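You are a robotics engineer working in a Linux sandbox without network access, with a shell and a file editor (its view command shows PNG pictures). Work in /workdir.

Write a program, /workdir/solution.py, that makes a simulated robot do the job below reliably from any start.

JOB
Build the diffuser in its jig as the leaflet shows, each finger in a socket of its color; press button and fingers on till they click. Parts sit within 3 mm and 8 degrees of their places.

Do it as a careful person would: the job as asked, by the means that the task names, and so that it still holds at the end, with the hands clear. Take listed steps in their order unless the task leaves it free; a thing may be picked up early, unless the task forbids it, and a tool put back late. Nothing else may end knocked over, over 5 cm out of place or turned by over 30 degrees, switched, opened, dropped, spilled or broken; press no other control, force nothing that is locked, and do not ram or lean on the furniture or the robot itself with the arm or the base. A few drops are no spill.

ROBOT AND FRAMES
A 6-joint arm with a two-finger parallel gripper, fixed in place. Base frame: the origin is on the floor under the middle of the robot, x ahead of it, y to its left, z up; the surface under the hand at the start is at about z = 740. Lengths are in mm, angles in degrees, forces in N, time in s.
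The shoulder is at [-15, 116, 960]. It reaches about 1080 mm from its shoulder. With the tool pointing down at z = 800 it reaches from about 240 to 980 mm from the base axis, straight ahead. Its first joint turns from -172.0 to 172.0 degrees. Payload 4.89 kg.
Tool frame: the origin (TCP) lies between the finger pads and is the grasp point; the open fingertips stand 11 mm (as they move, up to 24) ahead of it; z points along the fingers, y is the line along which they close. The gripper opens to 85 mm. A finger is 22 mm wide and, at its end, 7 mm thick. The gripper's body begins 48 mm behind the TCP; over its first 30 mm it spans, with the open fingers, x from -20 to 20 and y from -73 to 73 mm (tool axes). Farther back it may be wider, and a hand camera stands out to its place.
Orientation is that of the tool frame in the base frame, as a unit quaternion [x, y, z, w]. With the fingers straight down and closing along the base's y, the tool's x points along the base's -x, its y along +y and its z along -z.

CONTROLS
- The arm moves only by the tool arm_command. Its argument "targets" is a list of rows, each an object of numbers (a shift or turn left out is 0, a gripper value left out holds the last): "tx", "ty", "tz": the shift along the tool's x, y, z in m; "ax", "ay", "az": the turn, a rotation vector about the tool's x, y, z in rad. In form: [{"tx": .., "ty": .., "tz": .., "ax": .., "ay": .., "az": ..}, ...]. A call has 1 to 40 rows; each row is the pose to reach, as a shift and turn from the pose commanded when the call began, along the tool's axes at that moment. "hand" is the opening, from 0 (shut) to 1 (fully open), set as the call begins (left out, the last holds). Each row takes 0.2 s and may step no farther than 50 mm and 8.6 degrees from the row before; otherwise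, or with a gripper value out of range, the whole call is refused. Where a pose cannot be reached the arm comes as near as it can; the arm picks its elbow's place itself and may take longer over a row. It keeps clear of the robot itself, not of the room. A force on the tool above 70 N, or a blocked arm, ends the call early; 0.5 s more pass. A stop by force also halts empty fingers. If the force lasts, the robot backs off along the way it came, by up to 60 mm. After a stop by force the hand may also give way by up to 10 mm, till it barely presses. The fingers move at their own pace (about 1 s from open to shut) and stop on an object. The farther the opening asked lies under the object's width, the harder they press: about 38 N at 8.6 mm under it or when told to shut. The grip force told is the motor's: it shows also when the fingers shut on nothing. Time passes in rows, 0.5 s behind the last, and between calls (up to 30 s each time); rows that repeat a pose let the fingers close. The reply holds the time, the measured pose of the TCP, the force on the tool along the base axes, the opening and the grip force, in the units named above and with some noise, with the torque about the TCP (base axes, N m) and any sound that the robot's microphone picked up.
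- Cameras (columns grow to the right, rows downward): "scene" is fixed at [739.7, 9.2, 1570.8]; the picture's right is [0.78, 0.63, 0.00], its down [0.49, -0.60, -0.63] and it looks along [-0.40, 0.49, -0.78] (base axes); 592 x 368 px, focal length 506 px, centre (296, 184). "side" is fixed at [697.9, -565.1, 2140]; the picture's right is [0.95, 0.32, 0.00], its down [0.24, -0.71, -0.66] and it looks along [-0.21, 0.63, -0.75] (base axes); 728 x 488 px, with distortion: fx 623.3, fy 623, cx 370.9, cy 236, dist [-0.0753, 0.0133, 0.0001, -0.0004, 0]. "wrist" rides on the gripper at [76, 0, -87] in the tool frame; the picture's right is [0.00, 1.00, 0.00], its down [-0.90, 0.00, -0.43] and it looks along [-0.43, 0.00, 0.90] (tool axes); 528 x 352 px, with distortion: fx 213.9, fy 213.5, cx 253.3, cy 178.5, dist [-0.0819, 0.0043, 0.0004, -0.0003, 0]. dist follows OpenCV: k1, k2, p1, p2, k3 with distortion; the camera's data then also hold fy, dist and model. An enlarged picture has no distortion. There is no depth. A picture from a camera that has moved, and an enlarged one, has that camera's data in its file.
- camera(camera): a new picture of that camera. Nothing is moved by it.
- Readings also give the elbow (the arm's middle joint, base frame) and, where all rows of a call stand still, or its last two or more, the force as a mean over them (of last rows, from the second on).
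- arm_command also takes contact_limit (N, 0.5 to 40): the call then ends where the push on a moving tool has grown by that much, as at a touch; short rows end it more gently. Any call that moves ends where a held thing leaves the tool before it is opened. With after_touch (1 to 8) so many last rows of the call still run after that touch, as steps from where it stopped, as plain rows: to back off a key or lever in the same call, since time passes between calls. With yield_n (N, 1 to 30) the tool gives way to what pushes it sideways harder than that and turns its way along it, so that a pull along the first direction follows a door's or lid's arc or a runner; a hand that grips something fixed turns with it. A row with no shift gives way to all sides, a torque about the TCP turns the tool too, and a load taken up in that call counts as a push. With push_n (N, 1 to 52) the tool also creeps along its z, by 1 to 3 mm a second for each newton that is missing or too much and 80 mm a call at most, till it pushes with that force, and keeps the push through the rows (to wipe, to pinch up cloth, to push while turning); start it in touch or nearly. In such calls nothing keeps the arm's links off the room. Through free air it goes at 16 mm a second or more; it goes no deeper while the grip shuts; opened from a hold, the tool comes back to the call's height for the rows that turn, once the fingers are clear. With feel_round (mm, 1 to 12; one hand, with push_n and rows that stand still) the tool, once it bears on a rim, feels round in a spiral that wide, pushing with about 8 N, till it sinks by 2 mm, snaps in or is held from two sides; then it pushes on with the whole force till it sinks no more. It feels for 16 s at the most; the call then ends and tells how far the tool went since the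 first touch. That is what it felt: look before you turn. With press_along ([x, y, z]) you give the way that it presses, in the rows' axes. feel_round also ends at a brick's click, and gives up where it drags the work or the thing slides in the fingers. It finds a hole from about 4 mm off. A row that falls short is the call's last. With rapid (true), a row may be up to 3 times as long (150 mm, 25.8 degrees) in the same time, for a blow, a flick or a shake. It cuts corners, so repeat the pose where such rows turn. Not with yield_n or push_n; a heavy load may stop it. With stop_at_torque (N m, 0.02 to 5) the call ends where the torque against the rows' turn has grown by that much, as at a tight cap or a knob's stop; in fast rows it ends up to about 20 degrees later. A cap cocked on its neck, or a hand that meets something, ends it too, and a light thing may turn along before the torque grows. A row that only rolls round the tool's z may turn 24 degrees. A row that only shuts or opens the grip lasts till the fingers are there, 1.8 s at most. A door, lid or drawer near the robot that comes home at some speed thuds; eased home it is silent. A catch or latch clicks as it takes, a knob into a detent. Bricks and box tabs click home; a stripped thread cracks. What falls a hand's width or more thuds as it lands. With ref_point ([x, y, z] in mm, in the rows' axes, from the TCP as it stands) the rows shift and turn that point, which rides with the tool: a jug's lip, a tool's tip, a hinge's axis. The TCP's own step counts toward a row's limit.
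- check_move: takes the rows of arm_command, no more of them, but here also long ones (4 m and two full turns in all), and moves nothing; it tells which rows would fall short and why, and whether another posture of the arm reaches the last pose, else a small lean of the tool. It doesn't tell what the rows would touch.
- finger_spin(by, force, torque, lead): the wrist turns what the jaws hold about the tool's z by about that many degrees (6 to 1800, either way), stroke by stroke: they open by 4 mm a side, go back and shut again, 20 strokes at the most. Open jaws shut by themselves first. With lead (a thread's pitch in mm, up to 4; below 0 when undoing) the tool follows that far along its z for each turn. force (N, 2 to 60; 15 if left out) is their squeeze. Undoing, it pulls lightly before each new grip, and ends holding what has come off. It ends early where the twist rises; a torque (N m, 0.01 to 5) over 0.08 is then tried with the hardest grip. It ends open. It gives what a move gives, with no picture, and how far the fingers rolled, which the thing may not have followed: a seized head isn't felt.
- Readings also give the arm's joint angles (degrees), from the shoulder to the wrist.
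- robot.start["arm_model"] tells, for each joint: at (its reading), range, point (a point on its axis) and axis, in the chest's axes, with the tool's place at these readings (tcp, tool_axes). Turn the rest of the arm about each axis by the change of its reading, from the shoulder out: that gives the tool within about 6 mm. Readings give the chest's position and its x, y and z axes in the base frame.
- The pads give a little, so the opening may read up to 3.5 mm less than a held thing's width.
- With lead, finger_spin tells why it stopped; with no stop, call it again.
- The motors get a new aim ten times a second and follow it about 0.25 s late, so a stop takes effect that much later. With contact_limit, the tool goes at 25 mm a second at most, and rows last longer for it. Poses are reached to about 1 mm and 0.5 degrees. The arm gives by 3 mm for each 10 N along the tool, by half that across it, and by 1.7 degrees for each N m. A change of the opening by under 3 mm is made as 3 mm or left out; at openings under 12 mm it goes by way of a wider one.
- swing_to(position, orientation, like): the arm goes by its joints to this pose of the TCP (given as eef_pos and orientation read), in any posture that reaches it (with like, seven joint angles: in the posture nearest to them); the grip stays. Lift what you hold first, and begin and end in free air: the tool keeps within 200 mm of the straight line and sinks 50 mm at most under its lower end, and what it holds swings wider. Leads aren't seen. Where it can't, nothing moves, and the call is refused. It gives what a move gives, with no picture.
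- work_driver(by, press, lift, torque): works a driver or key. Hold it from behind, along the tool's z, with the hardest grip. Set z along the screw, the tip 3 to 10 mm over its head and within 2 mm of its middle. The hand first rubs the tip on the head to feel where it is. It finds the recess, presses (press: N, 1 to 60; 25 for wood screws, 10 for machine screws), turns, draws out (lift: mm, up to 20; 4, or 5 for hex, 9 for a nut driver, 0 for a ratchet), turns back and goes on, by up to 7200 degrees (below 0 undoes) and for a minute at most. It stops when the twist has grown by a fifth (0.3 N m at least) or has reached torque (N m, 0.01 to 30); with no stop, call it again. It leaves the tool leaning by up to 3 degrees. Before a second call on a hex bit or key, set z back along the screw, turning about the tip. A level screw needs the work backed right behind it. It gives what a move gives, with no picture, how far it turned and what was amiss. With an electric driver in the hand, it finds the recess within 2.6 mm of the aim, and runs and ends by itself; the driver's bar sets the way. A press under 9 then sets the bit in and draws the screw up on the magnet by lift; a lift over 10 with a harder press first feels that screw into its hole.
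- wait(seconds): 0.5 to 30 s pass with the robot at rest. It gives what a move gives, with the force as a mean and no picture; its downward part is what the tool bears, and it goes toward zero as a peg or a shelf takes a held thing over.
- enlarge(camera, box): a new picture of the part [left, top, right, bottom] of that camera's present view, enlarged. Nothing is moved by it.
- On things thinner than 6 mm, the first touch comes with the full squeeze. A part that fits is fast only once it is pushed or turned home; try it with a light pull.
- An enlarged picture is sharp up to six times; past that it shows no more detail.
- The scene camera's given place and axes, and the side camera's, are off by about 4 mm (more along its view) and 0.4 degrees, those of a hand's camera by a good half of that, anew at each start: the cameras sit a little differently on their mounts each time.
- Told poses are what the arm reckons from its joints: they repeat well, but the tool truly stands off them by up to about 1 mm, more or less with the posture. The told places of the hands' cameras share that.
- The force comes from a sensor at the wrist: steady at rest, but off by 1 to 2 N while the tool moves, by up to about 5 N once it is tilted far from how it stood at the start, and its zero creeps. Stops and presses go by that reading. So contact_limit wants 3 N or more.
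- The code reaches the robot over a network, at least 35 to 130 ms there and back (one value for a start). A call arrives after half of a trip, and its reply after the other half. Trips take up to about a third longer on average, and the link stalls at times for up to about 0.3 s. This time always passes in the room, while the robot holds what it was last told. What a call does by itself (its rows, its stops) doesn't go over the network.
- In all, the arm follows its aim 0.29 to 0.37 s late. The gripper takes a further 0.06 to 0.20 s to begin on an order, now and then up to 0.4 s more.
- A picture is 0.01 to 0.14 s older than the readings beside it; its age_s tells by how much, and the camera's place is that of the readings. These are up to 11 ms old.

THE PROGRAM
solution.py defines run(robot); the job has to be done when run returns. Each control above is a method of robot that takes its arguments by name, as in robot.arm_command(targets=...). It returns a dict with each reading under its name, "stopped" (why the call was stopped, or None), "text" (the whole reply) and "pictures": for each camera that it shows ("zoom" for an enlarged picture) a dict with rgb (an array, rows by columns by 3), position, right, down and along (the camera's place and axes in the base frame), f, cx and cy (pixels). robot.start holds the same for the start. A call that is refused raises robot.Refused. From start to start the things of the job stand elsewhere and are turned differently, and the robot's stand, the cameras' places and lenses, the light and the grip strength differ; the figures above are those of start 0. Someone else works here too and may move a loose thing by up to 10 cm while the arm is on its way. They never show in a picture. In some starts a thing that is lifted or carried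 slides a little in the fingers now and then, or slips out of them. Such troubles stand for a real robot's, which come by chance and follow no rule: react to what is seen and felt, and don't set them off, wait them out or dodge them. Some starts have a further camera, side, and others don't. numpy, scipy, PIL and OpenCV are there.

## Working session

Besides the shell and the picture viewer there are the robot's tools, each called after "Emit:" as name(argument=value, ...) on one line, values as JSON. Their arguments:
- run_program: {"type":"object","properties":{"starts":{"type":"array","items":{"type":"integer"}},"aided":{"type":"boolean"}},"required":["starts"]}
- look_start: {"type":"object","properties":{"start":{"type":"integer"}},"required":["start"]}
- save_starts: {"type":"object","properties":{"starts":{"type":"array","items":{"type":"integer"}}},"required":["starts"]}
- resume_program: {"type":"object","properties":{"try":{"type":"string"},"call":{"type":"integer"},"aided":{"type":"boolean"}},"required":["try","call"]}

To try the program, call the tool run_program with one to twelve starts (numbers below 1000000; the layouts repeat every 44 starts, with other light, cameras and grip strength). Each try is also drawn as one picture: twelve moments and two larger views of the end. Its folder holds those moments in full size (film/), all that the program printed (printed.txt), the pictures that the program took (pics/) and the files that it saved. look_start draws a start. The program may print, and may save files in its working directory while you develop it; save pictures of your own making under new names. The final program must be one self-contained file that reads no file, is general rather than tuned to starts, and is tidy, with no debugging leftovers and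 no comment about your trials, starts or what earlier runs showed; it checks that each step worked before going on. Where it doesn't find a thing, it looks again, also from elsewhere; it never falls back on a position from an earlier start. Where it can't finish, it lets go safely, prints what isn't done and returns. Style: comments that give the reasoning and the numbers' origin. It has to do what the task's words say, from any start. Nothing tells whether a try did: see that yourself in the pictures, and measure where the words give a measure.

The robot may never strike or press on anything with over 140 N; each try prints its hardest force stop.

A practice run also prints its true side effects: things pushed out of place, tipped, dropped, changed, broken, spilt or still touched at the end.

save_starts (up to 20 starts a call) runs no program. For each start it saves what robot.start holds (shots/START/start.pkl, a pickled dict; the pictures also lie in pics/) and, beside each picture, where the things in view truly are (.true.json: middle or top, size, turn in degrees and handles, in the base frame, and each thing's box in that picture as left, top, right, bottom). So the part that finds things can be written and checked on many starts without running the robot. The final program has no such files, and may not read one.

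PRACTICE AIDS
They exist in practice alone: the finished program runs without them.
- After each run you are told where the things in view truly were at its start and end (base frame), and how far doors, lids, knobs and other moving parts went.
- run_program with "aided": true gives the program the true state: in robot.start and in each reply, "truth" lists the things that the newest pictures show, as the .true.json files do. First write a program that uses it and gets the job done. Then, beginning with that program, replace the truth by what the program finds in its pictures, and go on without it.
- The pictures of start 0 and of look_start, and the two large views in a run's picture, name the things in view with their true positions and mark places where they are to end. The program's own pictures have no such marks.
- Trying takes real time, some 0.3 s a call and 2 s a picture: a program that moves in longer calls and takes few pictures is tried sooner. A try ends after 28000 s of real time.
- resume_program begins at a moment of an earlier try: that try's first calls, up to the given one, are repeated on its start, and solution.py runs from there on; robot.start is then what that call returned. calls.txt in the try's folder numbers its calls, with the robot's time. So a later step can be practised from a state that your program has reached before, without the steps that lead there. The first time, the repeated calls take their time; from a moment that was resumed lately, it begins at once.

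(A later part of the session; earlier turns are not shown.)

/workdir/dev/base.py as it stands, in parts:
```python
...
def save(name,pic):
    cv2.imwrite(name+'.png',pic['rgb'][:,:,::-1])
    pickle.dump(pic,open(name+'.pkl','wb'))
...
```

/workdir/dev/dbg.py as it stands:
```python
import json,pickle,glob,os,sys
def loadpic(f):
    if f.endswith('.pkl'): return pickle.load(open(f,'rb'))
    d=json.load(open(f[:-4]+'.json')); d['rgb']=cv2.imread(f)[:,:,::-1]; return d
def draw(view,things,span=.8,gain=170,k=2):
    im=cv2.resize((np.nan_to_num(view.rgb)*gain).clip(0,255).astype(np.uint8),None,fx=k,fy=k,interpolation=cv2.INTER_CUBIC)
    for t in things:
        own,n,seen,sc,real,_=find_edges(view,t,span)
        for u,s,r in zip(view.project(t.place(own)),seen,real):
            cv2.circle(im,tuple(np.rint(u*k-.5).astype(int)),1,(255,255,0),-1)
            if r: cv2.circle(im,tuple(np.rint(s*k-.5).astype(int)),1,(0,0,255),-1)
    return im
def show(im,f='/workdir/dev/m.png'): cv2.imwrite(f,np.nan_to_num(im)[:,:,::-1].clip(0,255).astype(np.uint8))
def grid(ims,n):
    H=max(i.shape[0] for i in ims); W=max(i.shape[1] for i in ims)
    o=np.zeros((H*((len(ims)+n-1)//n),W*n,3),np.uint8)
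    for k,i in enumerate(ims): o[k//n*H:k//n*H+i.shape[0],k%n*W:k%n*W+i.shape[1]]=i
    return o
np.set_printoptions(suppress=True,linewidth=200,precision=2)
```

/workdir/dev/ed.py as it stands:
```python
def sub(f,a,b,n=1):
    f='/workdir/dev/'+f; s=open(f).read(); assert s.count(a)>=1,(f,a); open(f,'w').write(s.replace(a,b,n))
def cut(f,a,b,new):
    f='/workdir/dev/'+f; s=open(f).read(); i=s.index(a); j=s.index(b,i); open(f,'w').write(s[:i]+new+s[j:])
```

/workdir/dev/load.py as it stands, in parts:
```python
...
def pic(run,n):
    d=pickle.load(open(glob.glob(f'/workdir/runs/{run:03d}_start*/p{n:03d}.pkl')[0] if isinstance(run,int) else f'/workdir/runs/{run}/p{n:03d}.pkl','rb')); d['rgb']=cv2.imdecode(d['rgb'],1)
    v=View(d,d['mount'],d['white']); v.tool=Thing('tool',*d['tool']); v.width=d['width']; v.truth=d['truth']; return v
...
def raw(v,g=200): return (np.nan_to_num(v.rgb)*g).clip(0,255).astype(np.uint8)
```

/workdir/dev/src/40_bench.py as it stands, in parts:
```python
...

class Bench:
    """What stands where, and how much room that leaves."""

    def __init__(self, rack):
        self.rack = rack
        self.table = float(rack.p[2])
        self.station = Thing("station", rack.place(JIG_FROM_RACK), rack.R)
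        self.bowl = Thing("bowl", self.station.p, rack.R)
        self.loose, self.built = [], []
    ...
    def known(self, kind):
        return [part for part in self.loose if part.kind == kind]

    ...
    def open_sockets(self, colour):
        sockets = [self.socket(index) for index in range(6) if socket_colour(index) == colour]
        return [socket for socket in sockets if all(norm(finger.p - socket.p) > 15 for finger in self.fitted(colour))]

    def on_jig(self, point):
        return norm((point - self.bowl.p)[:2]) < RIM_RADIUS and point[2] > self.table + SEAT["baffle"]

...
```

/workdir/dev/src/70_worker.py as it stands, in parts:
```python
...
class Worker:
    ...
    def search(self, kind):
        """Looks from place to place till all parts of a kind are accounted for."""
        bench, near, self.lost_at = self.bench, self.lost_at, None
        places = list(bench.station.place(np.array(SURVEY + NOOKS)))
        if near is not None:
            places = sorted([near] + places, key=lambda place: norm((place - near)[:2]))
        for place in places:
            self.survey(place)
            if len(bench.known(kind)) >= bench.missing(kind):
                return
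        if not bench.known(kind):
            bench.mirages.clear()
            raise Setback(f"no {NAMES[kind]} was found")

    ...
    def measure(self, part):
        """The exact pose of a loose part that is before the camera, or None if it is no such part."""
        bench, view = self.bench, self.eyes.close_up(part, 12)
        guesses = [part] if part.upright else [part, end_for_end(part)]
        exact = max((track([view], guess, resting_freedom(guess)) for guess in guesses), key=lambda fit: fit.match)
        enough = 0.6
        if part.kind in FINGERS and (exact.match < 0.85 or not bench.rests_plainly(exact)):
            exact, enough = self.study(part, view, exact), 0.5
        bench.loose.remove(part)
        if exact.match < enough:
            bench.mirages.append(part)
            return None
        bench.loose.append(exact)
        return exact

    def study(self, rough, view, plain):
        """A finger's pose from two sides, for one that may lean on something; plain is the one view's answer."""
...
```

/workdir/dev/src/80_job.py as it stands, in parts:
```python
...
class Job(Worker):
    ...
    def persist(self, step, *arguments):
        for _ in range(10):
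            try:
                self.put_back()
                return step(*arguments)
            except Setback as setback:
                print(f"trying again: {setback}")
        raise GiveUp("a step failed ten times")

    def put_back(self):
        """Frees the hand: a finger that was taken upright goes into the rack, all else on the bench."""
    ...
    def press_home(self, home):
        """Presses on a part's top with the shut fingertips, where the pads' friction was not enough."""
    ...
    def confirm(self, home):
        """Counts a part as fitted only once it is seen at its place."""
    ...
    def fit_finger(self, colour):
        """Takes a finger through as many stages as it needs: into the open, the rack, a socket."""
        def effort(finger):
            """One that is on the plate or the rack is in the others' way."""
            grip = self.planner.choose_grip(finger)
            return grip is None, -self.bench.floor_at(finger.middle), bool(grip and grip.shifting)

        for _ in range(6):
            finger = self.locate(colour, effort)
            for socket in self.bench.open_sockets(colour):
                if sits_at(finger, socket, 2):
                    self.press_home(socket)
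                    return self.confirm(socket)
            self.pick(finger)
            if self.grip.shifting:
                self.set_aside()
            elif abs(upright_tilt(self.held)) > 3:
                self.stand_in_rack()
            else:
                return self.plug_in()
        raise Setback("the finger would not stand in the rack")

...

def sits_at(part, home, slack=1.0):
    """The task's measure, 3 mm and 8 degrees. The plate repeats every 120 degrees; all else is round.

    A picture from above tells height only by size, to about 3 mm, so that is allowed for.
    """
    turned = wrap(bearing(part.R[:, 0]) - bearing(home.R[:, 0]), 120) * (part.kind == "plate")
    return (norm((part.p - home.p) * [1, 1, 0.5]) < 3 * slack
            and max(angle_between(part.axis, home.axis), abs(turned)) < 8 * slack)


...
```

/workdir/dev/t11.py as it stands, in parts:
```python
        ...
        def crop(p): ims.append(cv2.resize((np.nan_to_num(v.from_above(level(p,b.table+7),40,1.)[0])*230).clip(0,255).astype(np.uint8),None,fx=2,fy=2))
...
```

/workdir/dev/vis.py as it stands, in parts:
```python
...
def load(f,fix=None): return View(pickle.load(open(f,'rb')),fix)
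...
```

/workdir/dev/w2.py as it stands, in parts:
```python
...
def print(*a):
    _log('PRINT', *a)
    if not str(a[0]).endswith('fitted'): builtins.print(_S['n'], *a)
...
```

```bash
cd /workdir/dev; ./lg 018_start58 295 352 190 | grep -v "survey\|track <bowl\|track <plate\| \. " | cut -c1-170 | head -50; ./lg 018_start60 465 500 190 | grep -v "survey\|track <bowl\|track <plate\| \. " | cut -c1-170 | head -30
```

```text
[295 526.4] DROP teal [ 0. 40. 125.]
[299 532.0] PRINT trying again: the short finger slipped out of the hand
[299 532.0] fit_finger teal
[299 532.0] search teal
[301 533.7] mouth/ring 0.95 True true-own [-0. -0.4 0.3] tilt 0 yaw 157.0
[301 533.7] loose [('teal', 54, 100), ('teal', 0, 40)]
[303 535.7] mouth/ring 0.95 True true-own [-0.1 -0.4 0.3] tilt 0 yaw 157.0
[303 535.7] loose [('teal', 54, 100), ('teal', 0, 40)]
[304 535.7] track <teal [484.15 725.55 827.31] ax[-0. -0. 1.] x-135 m0.41> d [-0.2 -0.1 0. ] dax [0. 0.] true-own [-0.1 -0.6 0.3] tilt 0 yaw 157.0
[304 535.7] study <teal [484.07 725.36 827.3 ] ax[0. 0. 1.] x-135 m0.00> <teal [484.15 725.55 827.31] ax[-0. -0. 1.] x-135 m0.41>
[306 540.7] track <teal [484.08 725.51 827.31] ax[-0. -0. 1.] x-135 m0.50> d [ 0.1 -0. 0. ] dax [0. 0.] true-own [-0.1 -0.5 0.3] tilt 0 yaw 157.0
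[306 540.7] track <teal [484.85 726.32 827.89] ax[-0.04 -0.05 1. ] x-135 m0.54> d [-1.1 -0. 0.6] dax [0.06 0. ] true-own [-0.5 -0.9 -0.2] tilt 0 yaw 157.0
[308 543.1] loose [('teal', 54, 100)]
[309 543.1] track <teal [556.62 727.17 747.31] ax[0.93 0.36 0. ] x17 m1.00> d [-0. 0.2 0.1] dax [-0. 0.02] true-own [ 0.6 -0.1 -0.3] tilt 90 yaw 21.0
[309 543.1] track <teal [572.51 733.05 747.31] ax[-0.94 -0.34 -0. ] x94 m0.45> d [-0. -0.3 -0.4] dax [ 0. -0.01] true-own [ 0.4 -0.2 -0.3] tilt 90 yaw 21.0
[309 543.1] grip G(P([566.4 730.9 766.41] 381 -6.0) open 24 shift way [ 0. 0. 27.])
[309 543.1] pick <teal [556.62 727.17 747.31] ax[0.93 0.36 0. ] x17 m1.00>
[313 555.0] track <teal [556.56 726.82 747.32] ax[ 0.93 0.36 -0. ] x-158 m1.00> d [-0. -0.3 -0.2] dax [0. 0.] true-own [ 0.6 0.2 -0.3] tilt 90 yaw 21.0
[316 560.4] set_aside
[318 575.8] let_go 45
[322 581.7] loose [('teal', -1, -207)]
[323 581.7] track <teal [306.5 558.76 747.3 ] ax[ 0.2 -0.98 0. ] x-79 m1.00> d [ 0. -0.6 0.3] dax [-0. 0.02] true-own [-0.1 -0.6 -0.3] tilt 90 yaw 11.0
[323 581.7] track <teal [309.96 542.23 747.3 ] ax[-0.21 0.98 -0. ] x-79 m0.46> d [ 0. 0.1 -0.5] dax [0. 0.04] true-own [-0.2 -0.4 -0.3] tilt 90 yaw 11.0
[323 581.7] grip G(P([310.66 538.06 766.82] 281 -40.0) open 25 way [ 0. 0. 27.])
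[323 581.7] pick <teal [306.5 558.76 747.3 ] ax[ 0.2 -0.98 0. ] x-79 m1.00>
[326 587.1] track <teal [306.45 558.62 747.32] ax[ 0.2 -0.98 -0. ] x101 m1.00> d [-0. -0.1 0.1] dax [ 0. -0.] true-own [-0.1 -0.4 -0.3] tilt 90 yaw 11.0
[329 592.5] stand_in_rack
[331 597.0] track <teal [509.85 503.47 790.39] ax[-0. -0.01 1. ] x71 m1.00> d [ 0.7 -0. 0.1] dax [-0.01 0. ] true-own [ 0.2 -1.4 0.3] tilt 0 yaw 60.0
[331 597.0] track <teal [509.84 503.46 790.37] ax[-0. -0.01 1. ] x71 m1.00> d [ 0.7 -0. 0. ] dax [-0.01 0. ] true-own [ 0.2 -1.4 0.3] tilt 0 yaw 60.0
[331 597.0] touch_down P([515.16 520.97 773.48] 251 50.0) 789.4815799561919
[333 601.6] let_go 45
[337 607.9] loose [('teal', 175, -100)]
[338 607.9] track <teal [508.96 502.83 752.31] ax[0. 0. 1.] x0 m1.00> d [-0. 0.1 0. ] dax [0. 0.] true-own [ 0. -0.8 -0.7] tilt 0 yaw 60.0
[338 607.9] grip G(P([508.96 502.83 779.39] 220 0.0) open 25 way [ 0. 0. 36.])
[338 607.9] pick <teal [508.96 502.83 752.31] ax[0. 0. 1.] x0 m1.00>
[341 612.7] track <teal [509.16 502.92 752.32] ax[0. 0. 1.] x-0 m1.00> d [0.2 0.1 0. ] dax [0. 0.] true-own [-0.2 -0.9 -0.7] tilt 0 yaw 60.0
[344 618.8] plug_in
[346 622.5] mouth/ring 0.94 True true-own [ 0.1 -0.1 0.3] tilt 0 yaw 157.0
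[346 622.5] loose []
[348 624.6] track <teal [483.84 724.88 865.16] ax[-0.01 -0.01 1. ] x45 m0.89> d [0. 0. 0.3] dax [-0. -0.] true-own [ 0.2 -0.8 -0.5] tilt 0 yaw 64.0
[348 624.6] track <teal [483.84 724.88 865.16] ax[-0.01 -0.01 1. ] x45 m0.86> d [0. 0. 0.3] dax [-0. -0.] true-own [ 0.2 -0.8 -0.5] tilt 0 yaw 64.0
[348 624.6] touch_down P([483.77 725.03 854.2 ] 225 -0.0) 870.1971073378576
[465 758.3] DROP teal [ 2. 39. 125.]
[469 763.3] PRINT trying again: the short finger slipped out of the hand
[469 763.3] fit_finger teal
[469 763.3] search teal
[471 764.8] mouth/ring 0.94 True true-own [-0.3 -0.3 2.4] tilt 0 yaw 146.0
[471 764.8] loose [('teal', -19, -93), ('teal', 0, 40)]
[473 766.8] mouth/ring 0.9 True true-own [-0.2 -0.1 2.4] tilt 0 yaw 146.0
[473 766.8] loose [('teal', -19, -93), ('teal', 0, 40)]
[474 766.8] track <teal [519.93 618.63 826.27] ax[-0. -0. 1.] x-135 m0.44> d [-0.8 0.2 0. ] dax [ 0. -0.] true-own [-0.9 -0.6 2.4] tilt 0 yaw 146.0
[474 766.8] study <teal [519.22 618.15 826.27] ax[0. 0. 1.] x-135 m0.00> <teal [519.93 618.63 826.27] ax[-0. -0. 1.] x-135 m0.44>
[476 771.5] track <teal [519.9 618.58 826.27] ax[-0. -0. 1.] x-135 m0.59> d [0.1 0. 0. ] dax [ 0. -0.] true-own [-0.9 -0.6 2.4] tilt 0 yaw 146.0
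[476 771.5] track <teal [520.77 619.68 826.79] ax[-0.05 -0.06 1. ] x-135 m0.63> d [-1.4 -0.2 0.5] dax [0.08 0.01] true-own [-1.4 -1.2 1.9] tilt 0 yaw 146.0
[476 771.5] press_home <teal [519.22 618.15 826.27] ax[0. 0. 1.] x-135 m0.00>
[478 777.5] touch_down P([519.22 618.15 874.78] 226 0.0) 888.7820224186241
[491 794.5] loose [('teal', -19, -93)]
[491 794.5] mouth/ring 0.84 True true-own [ 0. -0.1 1.4] tilt 0 yaw 146.0
[491 794.5] PRINT short finger fitted
[491 794.5] fit_finger teal
[493 796.8] loose [('teal', -21, -91)]
[494 796.8] track <teal [405.67 533.69 746.26] ax[ 0.71 0.71 -0. ] x-138 m0.95> d [ 0. -0.7 -0.5] dax [0. 0.09] true-own [0.4 0.4 0.7] tilt 90 yaw 45.0
[494 796.8] track <teal [417.99 545.24 746.26] ax[-0.76 -0.66 0. ] x-143 m0.49> d [ 0. -0.3 0.3] dax [-0. 0.02] true-own [0.3 0.2 0.7] tilt 90 yaw 45.0
[494 796.8] grip G(P([408.15 536.18 766.21] 225 -13.0) open 24 shift way [ 0. 0. 27.])
[494 796.8] pick <teal [405.67 533.69 746.26] ax[ 0.71 0.71 -0. ] x-138 m0.95>
[497 801.4] track <teal [406.01 534.01 746.28] ax[0.71 0.71 0. ] x46 m1.00> d [-0. -0. 0.5] dax [-0. -0.] true-own [0.1 0.1 0.7] tilt 90 yaw 45.0
[500 806.4] set_aside
```

```bash
cd /workdir/dev; for x in "018_start56 215 230" "018_start56 306 321" "018_start56 335 347" "018_start59 168 180"; do echo == $x; ./lg $x 200 | grep "grip G\|pick\|hand': 0.0\|left the\|set_aside\|plug_in\|stand_in" | cut -c1-170; done; cat > /tmp/v.py <<'EOF'
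exec(open('/workdir/dev/load.py').read())
from PIL import Image
im=Image.open('/workdir/runs/018_start55/film.png'); im.crop((0,600,1280,1000)).save('/workdir/dev/m.png')
EOF
python3 /tmp/v.py
```

```text
== 018_start56 215 230
[222 356.1] grip G(P([544.78 465.66 777.97] 216 0.0) open 25 way [ 0. 0. 47.])
[222 356.1] pick <pink [544.78 465.66 750.89] ax[0. 0. 1.] x0 m1.00>
[227 363.0] . {'hand': 0.0} [544.4, 465.6, 778.0] F [-0.9, 0.4, -0.1] w 14.0 26.0 []
== 018_start56 306 321
[306 488.8] set_aside
[313 505.8] grip G(P([312.61 482.85 765.12] 191 -42.0) open 25 way [ 0. 0. 28.])
[313 505.8] pick <pink [333.69 487.1 746.88] ax[-0.98 -0.2 -0.09] x10 m0.98>
[318 512.3] . {'hand': 0.0} [312.5, 483.2, 765.2] F [0.0, -1.1, 0.5] w 13.6 26.4 []
[319 513.6] . {} [312.4, 482.9, 793.2] F [0.0, -1.6, -1.3] w 0.0 20.9 ['stopped in row 5: the held thing left the tool; the commanded pose is now the measured one']
== 018_start56 335 347
[339 552.1] grip G(P([306.36 538.09 765.15] 197 -42.0) open 25 way [ 0. 0. 28.])
[339 552.1] pick <pink [326.87 544.55 746.91] ax[-0.95 -0.3 -0.09] x20 m0.96>
[344 558.7] . {'hand': 0.0} [306.0, 538.0, 764.8] F [0.7, -2.0, 0.1] w 13.6 25.9 []
[345 560.0] . {} [306.0, 538.0, 793.2] F [0.3, -2.1, -1.1] w 0.0 19.0 ['stopped in row 5: the held thing left the tool; the commanded pose is now the measured one']
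== 018_start59 168 180
[169 262.8] grip G(P([438.41 430.45 779.1 ] 221 0.0) open 25 way [ 0. 0. 47.])
[169 262.8] pick <pink [438.41 430.45 752.01] ax[ 0. -0. 1.] x-0 m1.00>
[176 274.6] . {'hand': 0.0} [438.5, 430.6, 779.1] F [-0.2, -0.1, -0.3] w 13.9 37.8 []
[177 278.0] plug_in
[178 278.0] . {} [426.6, 575.0, 894.5] F [0.0, 0.3, -0.6] w 0.0 29.9 ['stopped in row 6: the held thing left the tool; the commanded pose is now the measured one']
```

View /workdir/dev/m.png

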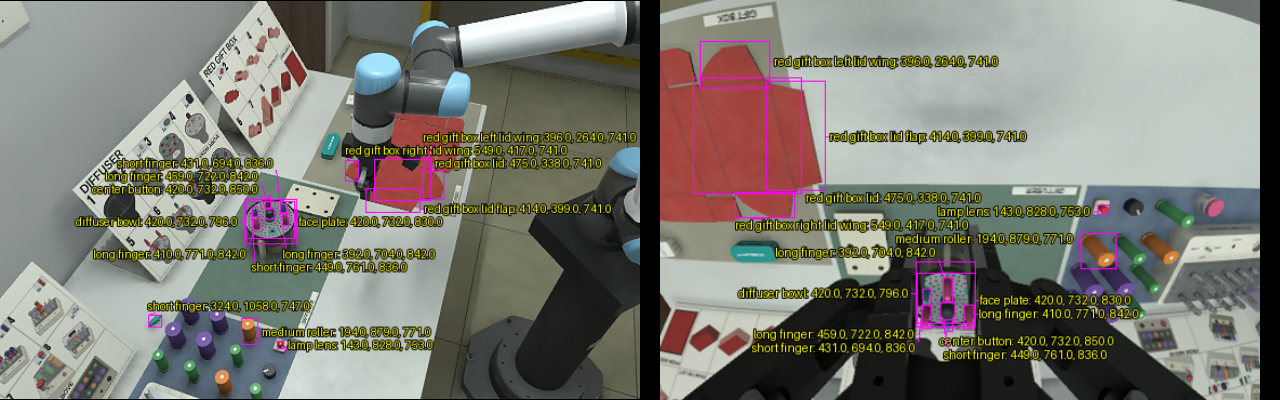

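```bash
cd /workdir/dev; cat > /tmp/e.py <<'EOF'
exec(open('/workdir/dev/ed.py').read())
sub('src/70_worker.py', '''            exact, enough = self.study(part, view, exact), 0.5
''', '''            exact = self.study(part, view, exact)
            enough = 0.3 if bench.socket_under(exact) else 0.5      # its own socket's ring takes half its outline
''')
sub('src/70_worker.py', '''        if not bench.known(kind):
            bench.mirages.clear()
            raise''', '''        if not bench.known(kind):
            raise''')
sub('src/40_bench.py', '''    def on_jig(self, point):''', '''    def socket_under(self, finger):
        """The open socket that a loose finger stands in, clicked or not; or None."""
        return next((socket for socket in self.open_sockets(finger.kind) if sits_at(finger, socket, 2)), None)

    def on_jig(self, point):''')
sub('src/80_job.py', '''            for socket in self.bench.open_sockets(colour):
                if sits_at(finger, socket, 2):
                    self.press_home(socket)
                    return self.confirm(socket)
''', '''            if socket := self.bench.socket_under(finger):
                self.press_home(socket)
                return self.confirm(socket)
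''')
sub('src/80_job.py', '''                print(f"trying again: {setback}")
''', '''                print(f"trying again: {setback}")
                if self.bench:
                    self.bench.mirages.clear()      # what was passed over gets a second look
''')
s=open('/workdir/dev/src/80_job.py').read(); i=s.index('def sits_at'); j=s.index('def run'); f=s[i:j]
open('/workdir/dev/src/80_job.py','w').write(s[:i]+s[j:])
sub('src/40_bench.py', 'class Bench:', f+'class Bench:')
EOF
python3 /tmp/e.py; ./mk.sh w2.py; grep -n "sits_at" src/*.py | head
```

```text
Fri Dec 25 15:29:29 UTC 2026
src/40_bench.py:22:def sits_at(part, home, slack=1.0):
src/40_bench.py:76:        return next((socket for socket in self.open_sockets(finger.kind) if sits_at(finger, socket, 2)), None)
src/80_job.py:156:                there = seen.match > 0.4 and sits_at(seen, home)
src/80_job.py:166:        if not (whole and sits_at(bench.fitted("plate")[0], bench.home("plate"))):
src/80_job.py:183:        if sits_at(part, home):
```

Emit:
run_program(starts=[58,61,88,90,91,96], aided=true)

```text
start 58: the program ran to its end; ended at 812 s after 472 calls; force stops 0; side effects: none; picture: runs/019_start58/film.png
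truly, at the start (base frame, mm): air baffle middle [208.0, 632.0, 752.0], turned -53.0 degrees; face plate middle [390.0, 825.0, 751.0], turned -134.0 degrees; center button middle [385.0, 626.0, 749.0], turned 11.0 degrees; long finger middle [582.0, 673.0, 747.0], turned 90.0 degrees; long finger middle [659.0, 655.0, 747.0], turned 133.0 degrees; long finger middle [260.0, 763.0, 747.0], turned -140.0 degrees; short finger middle [545.0, 536.0, 760.0], turned -86.0 degrees; short finger middle [565.0, 730.0, 747.0], turned 21.0 degrees; short finger middle [415.0, 544.0, 747.0], turned -73.0 degrees; red gift box left lid wing middle [432.0, 229.0, 741.0], turned to 0.0 degrees (shut 90.0, open 0.0); red gift box lid flap middle [450.0, 363.0, 741.0], turned to -0.0 degrees (shut 90.0, open 0.0); red gift box lid middle [510.0, 303.0, 741.0], turned to -0.0 degrees (shut 90.0, open 0.0); red gift box left back ear middle [491.0, 153.0, 741.0], turned to 0.0 degrees (shut 90.0, open 0.0); red gift box back wall middle [574.0, 239.0, 741.0], turned to -0.0 degrees (shut 90.0, open 0.0)
truly, at the end (base frame, mm): air baffle middle [456.0, 696.0, 809.0], turned -56.0 degrees; face plate middle [455.0, 696.0, 830.0], turned -165.0 degrees; center button middle [456.0, 696.0, 850.0], turned 14.0 degrees; long finger middle [445.0, 735.0, 842.0], turned 85.0 degrees; long finger middle [427.0, 668.0, 842.0], turned -48.0 degrees; long finger middle [494.0, 685.0, 842.0], turned 8.0 degrees; short finger middle [465.0, 657.0, 836.0], turned -21.0 degrees; short finger middle [417.0, 706.0, 836.0], turned -20.0 degrees; short finger middle [484.0, 724.0, 836.0], turned 74.0 degrees; diffuser bowl middle [456.0, 696.0, 796.0], turned -40.0 degrees; red gift box lid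 flap middle [450.0, 363.0, 741.0], turned to -0.0 degrees (shut 90.0, open 0.0); lamp lens middle [179.0, 793.0, 753.0], turned -45.0 degrees; medium roller middle [229.0, 844.0, 771.0], turned -45.0 degrees; red gift box lid middle [510.0, 303.0, 741.0], turned to -0.0 degrees (shut 90.0, open 0.0); red gift box right lid wing middle [584.0, 382.0, 741.0], turned to 0.0 degrees (shut 90.0, open 0.0); red gift box left lid wing middle [432.0, 229.0, 741.0], turned to 0.0 degrees (shut 90.0, open 0.0)
truly, parts that move: red gift box left lid wing turns from 90 (shut) to 0 (open) degrees: 0 at the start, 0 to 0 on the way, 0 at the end; red gift box lid flap turns from 90 (shut) to 0 (open) degrees: -0 at the start, -0 to -0 on the way, -0 at the end; red gift box lid turns from 90 (shut) to 0 (open) degrees: -0 at the start, -0 to -0 on the way, -0 at the end; red gift box left back ear turns from 90 (shut) to 0 (open) degrees: 0 at the start, 0 to 0 on the way, 0 at the end; red gift box back wall turns from 90 (shut) to 0 (open) degrees: -0 at the start, -0 to -0 on the way, -0 at the end; red gift box right lid wing turns from 90 (shut) to 0 (open) degrees: 0 at the start, 0 to 0 on the way, 0 at the end; red gift box right back ear turns from 90 (shut) to 0 (open) degrees: 0 at the start, 0 to 0 on the way, 0 at the end
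220 DROP pink [  98. -126.   42.] tilt 22
224 trying again: the long finger slipped out of the hand
340 DROP teal [125. -59. 114.] tilt 0
344 trying again: the short finger slipped out of the hand
418 DROP teal [ 23.  12. 163.] tilt 0
422 trying again: the short finger slipped out of the hand

start 61: the program ran to its end; ended at 534 s after 263 calls; force stops 0; side effects: none; picture: runs/019_start61/film.png
truly, at the start (base frame, mm): air baffle middle [347.0, 383.0, 752.0], turned 173.0 degrees; face plate middle [299.0, 671.0, 751.0], turned -48.0 degrees; center button middle [400.0, 739.0, 749.0], turned -132.0 degrees; long finger middle [368.0, 493.0, 747.0], turned -103.0 degrees; long finger middle [701.0, 523.0, 747.0], turned -36.0 degrees; long finger middle [631.0, 630.0, 747.0], turned 53.0 degrees; short finger middle [631.0, 429.0, 747.0], turned 30.0 degrees; short finger middle [523.0, 715.0, 747.0], turned -22.0 degrees; short finger middle [467.0, 404.0, 747.0], turned 89.0 degrees; red gift box right lid wing middle [584.0, 311.0, 741.0], turned to 0.0 degrees (shut 90.0, open 0.0); red gift box lid middle [510.0, 232.0, 741.0], turned to -0.0 degrees (shut 90.0, open 0.0); red gift box right back ear middle [661.0, 252.0, 741.0], turned to 0.0 degrees (shut 90.0, open 0.0); red gift box back wall middle [574.0, 169.0, 741.0], turned to -0.0 degrees (shut 90.0, open 0.0); red gift box lid flap middle [450.0, 293.0, 741.0], turned to -0.0 degrees (shut 90.0, open 0.0); folding brush middle [695.0, 342.0, 750.0], turned -42.0 degrees; red gift box left lid wing middle [432.0, 158.0, 741.0], turned to 0.0 degrees (shut 90.0, open 0.0)
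truly, at the end (base frame, mm): air baffle middle [456.0, 626.0, 809.0], turned 178.0 degrees; face plate middle [456.0, 626.0, 830.0], turned -44.0 degrees; center button middle [456.0, 626.0, 850.0], turned -153.0 degrees; long finger middle [428.0, 597.0, 842.0], turned 3.0 degrees; long finger middle [494.0, 616.0, 842.0], turned 16.0 degrees; long finger middle [422.0, 573.0, 747.0], turned 143.0 degrees; short finger middle [631.0, 429.0, 747.0], turned 30.0 degrees; short finger middle [523.0, 715.0, 747.0], turned -22.0 degrees; short finger middle [467.0, 404.0, 747.0], turned 89.0 degrees; diffuser bowl middle [455.0, 626.0, 796.0], turned -43.0 degrees; red gift box lid flap middle [450.0, 293.0, 741.0], turned to -0.0 degrees (shut 90.0, open 0.0); lamp lens middle [179.0, 722.0, 753.0], turned -45.0 degrees; medium roller middle [229.0, 773.0, 771.0], turned -45.0 degrees; red gift box lid middle [510.0, 232.0, 741.0], turned to -0.0 degrees (shut 90.0, open 0.0); red gift box right lid wing middle [584.0, 311.0, 741.0], turned to 0.0 degrees (shut 90.0, open 0.0); heat dial middle [135.0, 766.0, 748.0], turned -5.0 degrees
truly, parts that move: red gift box right lid wing turns from 90 (shut) to 0 (open) degrees: 0 at the start, 0 to 0 on the way, 0 at the end; red gift box lid turns from 90 (shut) to 0 (open) degrees: -0 at the start, -0 to -0 on the way, -0 at the end; red gift box right back ear turns from 90 (shut) to 0 (open) degrees: 0 at the start, 0 to 0 on the way, 0 at the end; red gift box back wall turns from 90 (shut) to 0 (open) degrees: -0 at the start, -0 to -0 on the way, -0 at the end; red gift box lid flap turns from 90 (shut) to 0 (open) degrees: -0 at the start, -0 to -0 on the way, -0 at the end; red gift box left lid wing turns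 from 90 (shut) to 0 (open) degrees: 0 at the start, 0 to 0 on the way, 0 at the end; red gift box left back ear turns from 90 (shut) to 0 (open) degrees: 0 at the start, 0 to 0 on the way, 0 at the end; red gift box right side turns from 90 (shut) to 0 (open) degrees: -0 at the start, -0 to -0 on the way, -0 at the end
97 DROP pink [  75. -132.   37.] tilt 71
101 trying again: the long finger slipped out of the hand
115 DROP pink [ 130. -117.   38.] tilt 40
119 trying again: the long finger slipped out of the hand
229 DROP pink [  19. -136.  133.] tilt 95
233 trying again: the long finger slipped out of the hand
238 trying again: there is no room to take the long finger
241 trying again: there is no room to take the long finger
244 trying again: there is no room to take the long finger
247 trying again: there is no room to take the long finger
250 trying again: there is no room to take the long finger
253 trying again: there is no room to take the long finger
256 trying again: there is no room to take the long finger
259 trying again: there is no room to take the long finger
262 trying again: there is no room to take the long finger
262 Stopped: a step failed ten times. Not fitted: long finger, short finger, short finger, short finger.

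start 88: the program ran to its end; ended at 866 s after 551 calls; force stops 0; side effects: none; picture: runs/019_start88/film.png
truly, at the start (base frame, mm): air baffle middle [319.0, 487.0, 752.0], turned -5.0 degrees; face plate middle [372.0, 697.0, 751.0], turned -56.0 degrees; center button middle [214.0, 464.0, 749.0], turned 72.0 degrees; long finger middle [660.0, 427.0, 747.0], turned 38.0 degrees; long finger middle [560.0, 633.0, 747.0], turned 38.0 degrees; long finger middle [575.0, 535.0, 747.0], turned -103.0 degrees; short finger middle [652.0, 538.0, 747.0], turned 92.0 degrees; short finger middle [311.0, 600.0, 747.0], turned 137.0 degrees; short finger middle [392.0, 390.0, 747.0], turned 75.0 degrees; lamp lens middle [179.0, 652.0, 753.0], turned -45.0 degrees; medium roller middle [229.0, 703.0, 771.0], turned -45.0 degrees; diffuser bowl middle [456.0, 555.0, 796.0], turned -45.0 degrees; heat dial middle [135.0, 695.0, 748.0], turned -5.0 degrees; small roller middle [186.0, 746.0, 771.0], turned -45.0 degrees; small roller middle [91.0, 739.0, 771.0], turned -45.0 degrees; large roller middle [280.0, 753.0, 771.0], turned -45.0 degrees
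truly, at the end (base frame, mm): air baffle middle [456.0, 555.0, 809.0], turned -12.0 degrees; face plate middle [455.0, 555.0, 830.0], turned -44.0 degrees; center button middle [456.0, 555.0, 850.0], turned 57.0 degrees; long finger middle [428.0, 526.0, 842.0], turned -44.0 degrees; long finger middle [494.0, 545.0, 842.0], turned -89.0 degrees; long finger middle [444.0, 593.0, 842.0], turned -62.0 degrees; short finger middle [466.0, 516.0, 836.0], turned 70.0 degrees; short finger middle [483.0, 584.0, 836.0], turned 21.0 degrees; short finger middle [416.0, 564.0, 836.0], turned -32.0 degrees; diffuser bowl middle [456.0, 555.0, 796.0], turned -43.0 degrees; red gift box lid flap middle [450.0, 222.0, 741.0], turned to -0.0 degrees (shut 90.0, open 0.0); lamp lens middle [179.0, 652.0, 753.0], turned -45.0 degrees; medium roller middle [229.0, 703.0, 771.0], turned -45.0 degrees; red gift box lid middle [510.0, 162.0, 741.0], turned to -0.0 degrees (shut 90.0, open 0.0); red gift box right lid wing middle [584.0, 240.0, 741.0], turned to 0.0 degrees (shut 90.0, open 0.0); red gift box left lid wing middle [432.0, 87.0, 741.0], turned to 0.0 degrees (shut 90.0, open 0.0)
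truly, parts that move: red gift box right lid wing turns from 90 (shut) to 0 (open) degrees: 0 at the start, 0 to 0 on the way, 0 at the end; red gift box lid flap turns from 90 (shut) to 0 (open) degrees: -0 at the start, -0 to -0 on the way, -0 at the end; red gift box lid turns from 90 (shut) to 0 (open) degrees: -0 at the start, -0 to -0 on the way, -0 at the end; red gift box right back ear turns from 90 (shut) to 0 (open) degrees: 0 at the start, 0 to 0 on the way, 0 at the end; red gift box back wall turns from 90 (shut) to 0 (open) degrees: -0 at the start, -0 to -0 on the way, -0 at the end; red gift box left lid wing turns from 90 (shut) to 0 (open) degrees: 0 at the start, 0 to 0 on the way, 0 at the end
160 DROP pink [ 39.  23. 145.] tilt 0
164 trying again: the long finger slipped out of the hand
193 DROP pink [   5. -194.   41.] tilt 95
197 trying again: the long finger slipped out of the hand
257 DROP pink [ -12. -206.  163.] tilt 95
261 trying again: the long finger slipped out of the hand
274 DROP pink [ -26. -180.   40.] tilt 88
278 trying again: the long finger slipped out of the hand
342 DROP teal [   5. -203.  132.] tilt 90
346 trying again: the short finger slipped out of the hand
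377 DROP teal [-18.  11. 158.] tilt 0
381 trying again: the short finger slipped out of the hand
415 trying again: the short finger slipped out of the hand

start 90: the program ran to its end; ended at 843 s after 515 calls; force stops 0; side effects: none; picture: runs/019_start90/film.png
truly, at the start (base frame, mm): air baffle middle [248.0, 675.0, 752.0], turned 59.0 degrees; face plate middle [371.0, 813.0, 751.0], turned -47.0 degrees; center button middle [580.0, 728.0, 749.0], turned -169.0 degrees; long finger middle [631.0, 687.0, 747.0], turned 65.0 degrees; long finger middle [371.0, 511.0, 747.0], turned -165.0 degrees; long finger middle [306.0, 545.0, 747.0], turned -82.0 degrees; short finger middle [395.0, 412.0, 747.0], turned -139.0 degrees; short finger middle [352.0, 617.0, 747.0], turned -2.0 degrees; short finger middle [512.0, 824.0, 747.0], turned 40.0 degrees; red gift box lid flap middle [450.0, 363.0, 741.0], turned to -0.0 degrees (shut 90.0, open 0.0); red gift box left lid wing middle [432.0, 229.0, 741.0], turned to 0.0 degrees (shut 90.0, open 0.0); red gift box lid middle [510.0, 303.0, 741.0], turned to -0.0 degrees (shut 90.0, open 0.0); red gift box right lid wing middle [584.0, 382.0, 741.0], turned to 0.0 degrees (shut 90.0, open 0.0); red gift box left back ear middle [491.0, 153.0, 741.0], turned to 0.0 degrees (shut 90.0, open 0.0); red gift box back wall middle [574.0, 239.0, 741.0], turned to -0.0 degrees (shut 90.0, open 0.0); diffuser bowl middle [456.0, 696.0, 796.0], turned -45.0 degrees
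truly, at the end (base frame, mm): air baffle middle [456.0, 696.0, 809.0], turned 43.0 degrees; face plate middle [456.0, 696.0, 830.0], turned -46.0 degrees; center button middle [456.0, 696.0, 850.0], turned -163.0 degrees; long finger middle [447.0, 735.0, 842.0], turned 79.0 degrees; long finger middle [427.0, 668.0, 842.0], turned -58.0 degrees; long finger middle [494.0, 685.0, 842.0], turned 6.0 degrees; short finger middle [465.0, 657.0, 836.0], turned -115.0 degrees; short finger middle [485.0, 724.0, 836.0], turned 82.0 degrees; short finger middle [418.0, 707.0, 836.0], turned 28.0 degrees; diffuser bowl middle [456.0, 696.0, 796.0], turned -46.0 degrees; red gift box lid flap middle [450.0, 363.0, 741.0], turned to -0.0 degrees (shut 90.0, open 0.0); lamp lens middle [179.0, 793.0, 753.0], turned -45.0 degrees; medium roller middle [229.0, 844.0, 771.0], turned -45.0 degrees; red gift box lid middle [510.0, 303.0, 741.0], turned to -0.0 degrees (shut 90.0, open 0.0); red gift box right lid wing middle [584.0, 382.0, 741.0], turned to 0.0 degrees (shut 90.0, open 0.0); red gift box left lid wing middle [432.0, 229.0, 741.0], turned to 0.0 degrees (shut 90.0, open 0.0)
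truly, parts that move: red gift box lid flap turns from 90 (shut) to 0 (open) degrees: -0 at the start, -0 to -0 on the way, -0 at the end; red gift box left lid wing turns from 90 (shut) to 0 (open) degrees: 0 at the start, 0 to 0 on the way, 0 at the end; red gift box lid turns from 90 (shut) to 0 (open) degrees: -0 at the start, -0 to -0 on the way, -0 at the end; red gift box right lid wing turns from 90 (shut) to 0 (open) degrees: 0 at the start, 0 to 0 on the way, 0 at the end; red gift box left back ear turns from 90 (shut) to 0 (open) degrees: 0 at the start, 0 to 0 on the way, 0 at the end; red gift box back wall turns from 90 (shut) to 0 (open) degrees: -0 at the start, -0 to -0 on the way, -0 at the end; red gift box right back ear turns from 90 (shut) to 0 (open) degrees: 0 at the start, 0 to 0 on the way, 0 at the end
160 DROP pink [ 35.  19. 125.] tilt 0
164 trying again: the long finger slipped out of the hand
205 DROP pink [  64. -166.   37.] tilt 63
209 trying again: the long finger slipped out of the hand
239 DROP pink [-34.  19. 125.] tilt 0
243 trying again: the long finger slipped out of the hand
274 DROP teal [ 171. -135.   41.] tilt 22
278 trying again: the short finger slipped out of the hand
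291 DROP teal [ 172. -120.   37.] tilt 38
295 trying again: the short finger slipped out of the hand
301 trying again: no clear way there
328 DROP teal [  -6. -206.   41.] tilt 90
332 trying again: the short finger slipped out of the hand
441 trying again: no clear way there
445 trying again: no clear way there
448 trying again: no clear way there

start 91: the program ran to its end; ended at 925 s after 527 calls; force stops 0; side effects: none; picture: runs/019_start91/film.png
truly, at the start (base frame, mm): air baffle middle [216.0, 449.0, 752.0], turned -164.0 degrees; face plate middle [358.0, 697.0, 751.0], turned -139.0 degrees; center button middle [317.0, 474.0, 749.0], turned 8.0 degrees; long finger middle [540.0, 330.0, 747.0], turned 176.0 degrees; long finger middle [394.0, 470.0, 747.0], turned 150.0 degrees; long finger middle [412.0, 362.0, 747.0], turned -175.0 degrees; short finger middle [480.0, 354.0, 747.0], turned -42.0 degrees; short finger middle [326.0, 602.0, 747.0], turned -46.0 degrees; short finger middle [323.0, 549.0, 747.0], turned 108.0 degrees; diffuser bowl middle [456.0, 555.0, 796.0], turned -45.0 degrees; red gift box lid flap middle [450.0, 222.0, 741.0], turned to -0.0 degrees (shut 90.0, open 0.0); red gift box right lid wing middle [584.0, 240.0, 741.0], turned to 0.0 degrees (shut 90.0, open 0.0); red gift box lid middle [510.0, 162.0, 741.0], turned to -0.0 degrees (shut 90.0, open 0.0); red gift box left lid wing middle [432.0, 87.0, 741.0], turned to 0.0 degrees (shut 90.0, open 0.0)
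truly, at the end (base frame, mm): air baffle middle [456.0, 556.0, 809.0], turned 179.0 degrees; face plate middle [456.0, 556.0, 830.0], turned -165.0 degrees; center button middle [456.0, 555.0, 850.0], turned 2.0 degrees; long finger middle [427.0, 527.0, 842.0], turned -84.0 degrees; long finger middle [445.0, 594.0, 842.0], turned -69.0 degrees; long finger middle [494.0, 545.0, 842.0], turned -50.0 degrees; short finger middle [417.0, 566.0, 836.0], turned -9.0 degrees; short finger middle [466.0, 517.0, 836.0], turned 141.0 degrees; short finger middle [484.0, 584.0, 836.0], turned -64.0 degrees; diffuser bowl middle [456.0, 555.0, 796.0], turned -45.0 degrees; red gift box lid flap middle [450.0, 222.0, 741.0], turned to -0.0 degrees (shut 90.0, open 0.0); lamp lens middle [179.0, 652.0, 753.0], turned -45.0 degrees; medium roller middle [229.0, 703.0, 771.0], turned -45.0 degrees; red gift box lid middle [510.0, 162.0, 741.0], turned to -0.0 degrees (shut 90.0, open 0.0); red gift box right lid wing middle [584.0, 240.0, 741.0], turned to 0.0 degrees (shut 90.0, open 0.0); red gift box left lid wing middle [432.0, 87.0, 741.0], turned to 0.0 degrees (shut 90.0, open 0.0)
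truly, parts that move: red gift box lid flap turns from 90 (shut) to 0 (open) degrees: -0 at the start, -0 to -0 on the way, -0 at the end; red gift box right lid wing turns from 90 (shut) to 0 (open) degrees: 0 at the start, 0 to 0 on the way, 0 at the end; red gift box lid turns from 90 (shut) to 0 (open) degrees: -0 at the start, -0 to -0 on the way, -0 at the end; red gift box left lid wing turns from 90 (shut) to 0 (open) degrees: 0 at the start, 0 to 0 on the way, 0 at the end; red gift box right back ear turns from 90 (shut) to 0 (open) degrees: 0 at the start, 0 to 0 on the way, 0 at the end; red gift box back wall turns from 90 (shut) to 0 (open) degrees: -0 at the start, -0 to -0 on the way, -0 at the end
115 DROP pink [ -1. -40. 125.] tilt 0
119 trying again: the long finger slipped out of the hand
214 DROP pink [-43.  22. 166.] tilt 0
218 trying again: the long finger slipped out of the hand
260 DROP pink [ 66. -40. 130.] tilt 0
264 trying again: the long finger slipped out of the hand
293 DROP pink [-36.  18. 125.] tilt 0
297 trying again: the long finger slipped out of the hand
422 trying again: the short finger slipped out of the hand
447 DROP teal [  56. -166.   36.] tilt 60
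451 trying again: the short finger slipped out of the hand
463 DROP teal [ 158. -157.   38.] tilt 37
467 trying again: the short finger slipped out of the hand

start 96: the program ran to its end; ended at 747 s after 481 calls; force stops 0; side effects: none; picture: runs/019_start96/film.png
truly, at the start (base frame, mm): air baffle middle [378.0, 513.0, 752.0], turned 51.0 degrees; face plate middle [488.0, 740.0, 751.0], turned -40.0 degrees; center button middle [745.0, 435.0, 749.0], turned 159.0 degrees; long finger middle [564.0, 673.0, 747.0], turned 70.0 degrees; long finger middle [675.0, 586.0, 747.0], turned -148.0 degrees; long finger middle [398.0, 368.0, 747.0], turned -141.0 degrees; short finger middle [374.0, 242.0, 747.0], turned 178.0 degrees; short finger middle [465.0, 367.0, 747.0], turned 137.0 degrees; short finger middle [445.0, 608.0, 747.0], turned 143.0 degrees; lamp lens middle [249.0, 652.0, 753.0], turned -45.0 degrees; medium roller middle [300.0, 703.0, 771.0], turned -45.0 degrees; diffuser bowl middle [527.0, 555.0, 796.0], turned -45.0 degrees; heat dial middle [205.0, 695.0, 748.0], turned -5.0 degrees
truly, at the end (base frame, mm): air baffle middle [527.0, 555.0, 809.0], turned 41.0 degrees; face plate middle [528.0, 555.0, 830.0], turned -47.0 degrees; center button middle [527.0, 555.0, 850.0], turned 175.0 degrees; long finger middle [499.0, 528.0, 842.0], turned -9.0 degrees; long finger middle [519.0, 594.0, 842.0], turned 70.0 degrees; long finger middle [566.0, 544.0, 842.0], turned -13.0 degrees; short finger middle [490.0, 567.0, 836.0], turned -87.0 degrees; short finger middle [537.0, 516.0, 836.0], turned 31.0 degrees; short finger middle [557.0, 583.0, 836.0], turned 87.0 degrees; diffuser bowl middle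 [527.0, 555.0, 796.0], turned -47.0 degrees; red gift box right lid wing middle [498.0, 228.0, 742.0], turned to 0.0 degrees (shut 90.0, open 0.0); red gift box lid flap middle [376.0, 168.0, 742.0], turned to -0.1 degrees (shut 90.0, open 0.0); lamp lens middle [249.0, 652.0, 753.0], turned -45.0 degrees; red gift box lid middle [452.0, 130.0, 742.0], turned to 0.0 degrees (shut 90.0, open 0.0); medium roller middle [300.0, 703.0, 771.0], turned -45.0 degrees; red gift box right back ear middle [589.0, 196.0, 742.0], turned to -0.0 degrees (shut 90.0, open 0.0)
truly, parts that move: red gift box right back ear turns from 90 (shut) to 0 (open) degrees: 0 at the start, 0 to 0 on the way, -0 at the end; red gift box right lid wing turns from 90 (shut) to 0 (open) degrees: 0 at the start, 0 to 0 on the way, 0 at the end; red gift box right side turns from 90 (shut) to 0 (open) degrees: -0 at the start, -0 to -0 on the way, 0 at the end; red gift box right front ear turns from 90 (shut) to 0 (open) degrees: -0 at the start, -0 to -0 on the way, -0 at the end; red gift box lid turns from 90 (shut) to 0 (open) degrees: -0 at the start, -0 to -0 on the way, 0 at the end; red gift box lid flap turns from 90 (shut) to 0 (open) degrees: 0 at the start, -0.1 to 0 on the way, -0.1 at the end; red gift box back wall turns from 90 (shut) to 0 (open) degrees: -0 at the start, -0 to -0 on the way, -0 at the end; red gift box left lid wing turns from 90 (shut) to 0 (open) degrees: 0 at the start, 0 to 0 on the way, -0 at the end
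106 DROP pink [ 174. -100.   49.] tilt 0
110 trying again: the long finger slipped out of the hand
127 DROP pink [ -1. -40. 125.] tilt 0
131 trying again: the long finger slipped out of the hand
320 DROP teal [  21. -194.   39.] tilt 82
324 trying again: the short finger slipped out of the hand
339 DROP teal [ 102. -140.   38.] tilt 37
343 trying again: the short finger slipped out of the hand
415 DROP teal [ 146. -118.   44.] tilt 15
419 trying again: the short finger slipped out of the hand
454 DROP teal [-36. -20. 125.] tilt 0
458 trying again: the short finger slipped out of the hand
```

```bash
cd /workdir/dev; ./lg 019_start61 233 240 190 | cut -c1-190; ./lg 019_start90 295 303 190 | cut -c1-170 | grep -v "track <bowl\|track <plate";  ./lg 019_start90 430 452 190 | cut -c1-170| grep -v "track <bowl\|track <plate"; cat > /tmp/v.py <<'EOF'
exec(open('/workdir/dev/load.py').read())
show(grid([raw(pic('019_start61',n)) for n in (237,238)],2))
EOF
python3 /tmp/v.py
```

```text
[233 380.4] PRINT trying again: the long finger slipped out of the hand
[233 380.4] fit_finger pink
[233 380.4] search pink
[233 380.4] survey [372.69 516.9 739.72]
[235 382.4] loose [('teal', -16, 110), ('pink', 14, -61), ('teal', 166, -149), ('teal', 264, -16)]
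[237 390.3] loose [('teal', -16, 110), ('teal', 166, -149), ('teal', 264, -16), ('pink', 13, -61)]
[238 390.3] track <pink [431.25 583.97 747.73] ax[-0.67 -0.74 -0.09] x50 m0.90> d [-0. 0.6 0.1] dax [-0. -0.04] true-own [-0. -0.8 0.5] tilt 95 yaw 143.0
[238 390.3] track <pink [413.25 562.7 747.77] ax[ 0.64 0.76 -0.09] x-130 m0.50> d [-0. -0.4 -0.4] dax [-0. 0.] true-own [-0.1 -0.2 0.4] tilt 95 yaw 143.0
[238 390.3] grip None
[238 390.3] pick <pink [431.25 583.97 747.73] ax[-0.67 -0.74 -0.09] x50 m0.90>
[238 390.3] PRINT trying again: there is no room to take the long finger
[238 390.3] fit_finger pink
[240 406.9] loose [('teal', -16, 110), ('teal', 166, -149), ('teal', 264, -16), ('pink', 13, -62)]
[295 477.4] PRINT trying again: the short finger slipped out of the hand
[295 477.4] fit_finger teal
[295 477.4] search teal
[295 477.4] survey [493.09 489.83 738.52]
[297 479.6] loose [('teal', -51, 130), ('teal', 164, -177), ('teal', -19, -130)]
[299 484.4] loose [('teal', 164, -177), ('teal', -19, -130), ('teal', -51, 129)]
[300 484.4] track <teal [505.74 818.37 745.52] ax[ 0.76 0.64 -0. ] x-133 m1.00> d [-0. -0.1 0.7] dax [0. 0.] true-own [-0.1 0.3 1.5] tilt 90 yaw 40.0
[300 484.4] track <teal [518.69 829.16 745.52] ax[-0.77 -0.64 -0. ] x42 m0.46> d [-0. 0.2 -0.9] dax [ 0. -0.01] true-own [-0.2 0.1 1.5] tilt 90 yaw 40.0
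[300 484.4] grip G(P([510.51 822.39 764.62] 400 6.0) open 24 shift way [ 0. 0. 27.])
[300 484.4] pick <teal [505.74 818.37 745.52] ax[ 0.76 0.64 -0. ] x-133 m1.00>
[301 484.4] . {'hand': np.float64(0.28)} [540.1, 764.1, 889.8] F [-0.2, -0.1, 0.2] w 24.1 0.0 []
[301 486.1] PRINT trying again: no clear way there
[301 486.1] fit_finger teal
[303 490.8] loose [('teal', -19, -130), ('teal', -50, 129), ('teal', 164, -177)]
[430 703.6] . {} [483.2, 726.6, 853.2] F [0.3, 0.2, 12.4] w 14.0 38.6 []
[431 705.0] . {} [483.8, 726.8, 852.3] F [-0.2, -1.0, 15.3] w 14.0 39.2 ['heard: snap']
[432 706.3] . {} [483.5, 726.6, 852.5] F [-0.2, 0.0, 2.2] w 14.0 38.5 []
[432 707.8] true_up
[433 709.4] let_go 45
[434 709.4] . {'hand': 0.25} [484.7, 725.2, 852.5] F [-0.6, 0.7, 0.2] w 20.4 0.1 []
[437 714.0] loose [('teal', -50, 129)]
[437 714.0] mouth/ring 1.03 True true-own [-0.6 -0.5 2.1] tilt 0 yaw 83.0
[437 714.0] PRINT short finger fitted
[437 714.0] fit_finger teal
[439 718.7] loose [('teal', -51, 129)]
[440 718.7] track <teal [505.47 818.48 745.52] ax[ 0.76 0.64 -0. ] x-141 m0.99> d [-0. -0.4 0.1] dax [0. 0.] true-own [0.1 0.1 1.5] tilt 90 yaw 40.0
[440 718.7] track <teal [518.22 829.5 745.52] ax[-0.75 -0.67 -0. ] x55 m0.47> d [-0. 0.2 -0.2] dax [0. 0.03] true-own [0. 0.1 1.5] tilt 90 yaw 40.0
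[440 718.7] grip G(P([510.24 822.5 764.62] 400 6.0) open 24 shift way [ 0. 0. 27.])
[440 718.7] pick <teal [505.47 818.48 745.52] ax[ 0.76 0.64 -0. ] x-141 m0.99>
[441 718.7] . {'hand': np.float64(0.28)} [543.6, 765.6, 889.7] F [-0.4, 0.3, -0.5] w 23.7 0.0 []
[441 720.8] PRINT trying again: no clear way there
[441 720.8] fit_finger teal
[443 722.2] loose [('teal', -51, 130)]
[444 722.2] track <teal [505.46 818.45 745.52] ax[ 0.77 0.64 -0. ] x-141 m1.00> d [-0. -0.1 -0.6] dax [0. 0.] true-own [0.2 0.2 1.5] tilt 90 yaw 40.0
[444 722.2] track <teal [518.62 828.91 745.52] ax[-0.8 -0.6 -0. ] x44 m0.51> d [-0. 0.5 0.5] dax [ 0. -0.06] true-own [0.1 0.1 1.5] tilt 90 yaw 40.0
[444 722.2] grip G(P([514.82 826.33 764.62] 400 6.0) open 21 shift way [ 0. 0. 27.])
[444 722.2] pick <teal [505.46 818.45 745.52] ax[ 0.77 0.64 -0. ] x-141 m1.00>
[445 722.2] . {'hand': np.float64(0.25)} [543.6, 765.5, 889.7] F [0.1, 0.0, -0.9] w 20.4 0.1 []
[445 724.3] PRINT trying again: no clear way there
[445 724.3] fit_finger teal
[447 725.7] loose [('teal', -51, 130)]
[448 725.7] track <teal [505.48 818.56 745.52] ax[ 0.77 0.64 -0. ] x-142 m1.00> d [-0. 0. -0.5] dax [0. 0.] true-own [0.1 0.1 1.5] tilt 90 yaw 40.0
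[448 725.7] track <teal [518.62 829.06 745.52] ax[-0.8 -0.6 -0. ] x46 m0.49> d [0. 0.4 0.3] dax [ 0. -0.05] true-own [ 0.1 -0. 1.5] tilt 90 yaw 40.0
[448 725.7] grip G(P([505.66 818.71 764.62] 400 6.0) open 21 shift way [ 0. 0. 27.])
[448 725.7] pick <teal [505.48 818.56 745.52] ax[ 0.77 0.64 -0. ] x-142 m1.00>
[448 725.7] PRINT trying again: no clear way there
[448 725.7] fit_finger teal
[450 728.0] loose [('teal', -51, 130)]
[451 728.0] track <teal [505.46 818.47 745.52] ax[ 0.77 0.64 -0. ] x-141 m1.00> d [-0. -0.1 -0.6] dax [0. 0.] true-own [0.1 0.2 1.5] tilt 90 yaw 40.0
[451 728.0] track <teal [518.57 828.99 745.52] ax[-0.79 -0.61 -0. ] x41 m0.46> d [-0. 0.5 0.5] dax [ 0. -0.04] true-own [0.1 0.1 1.5] tilt 90 yaw 40.0
[451 728.0] grip G(P([509.9 823.05 764.62] 202 -6.0) open 31 shift way [ 0. 0. 27.])
[451 728.0] pick <teal [505.46 818.47 745.52] ax[ 0.77 0.64 -0. ] x-141 m1.00>
[452 728.0] . {'hand': np.float64(0.36)} [543.6, 765.6, 889.7] F [0.2, 0.1, -0.5] w 30.4 0.0 []
```

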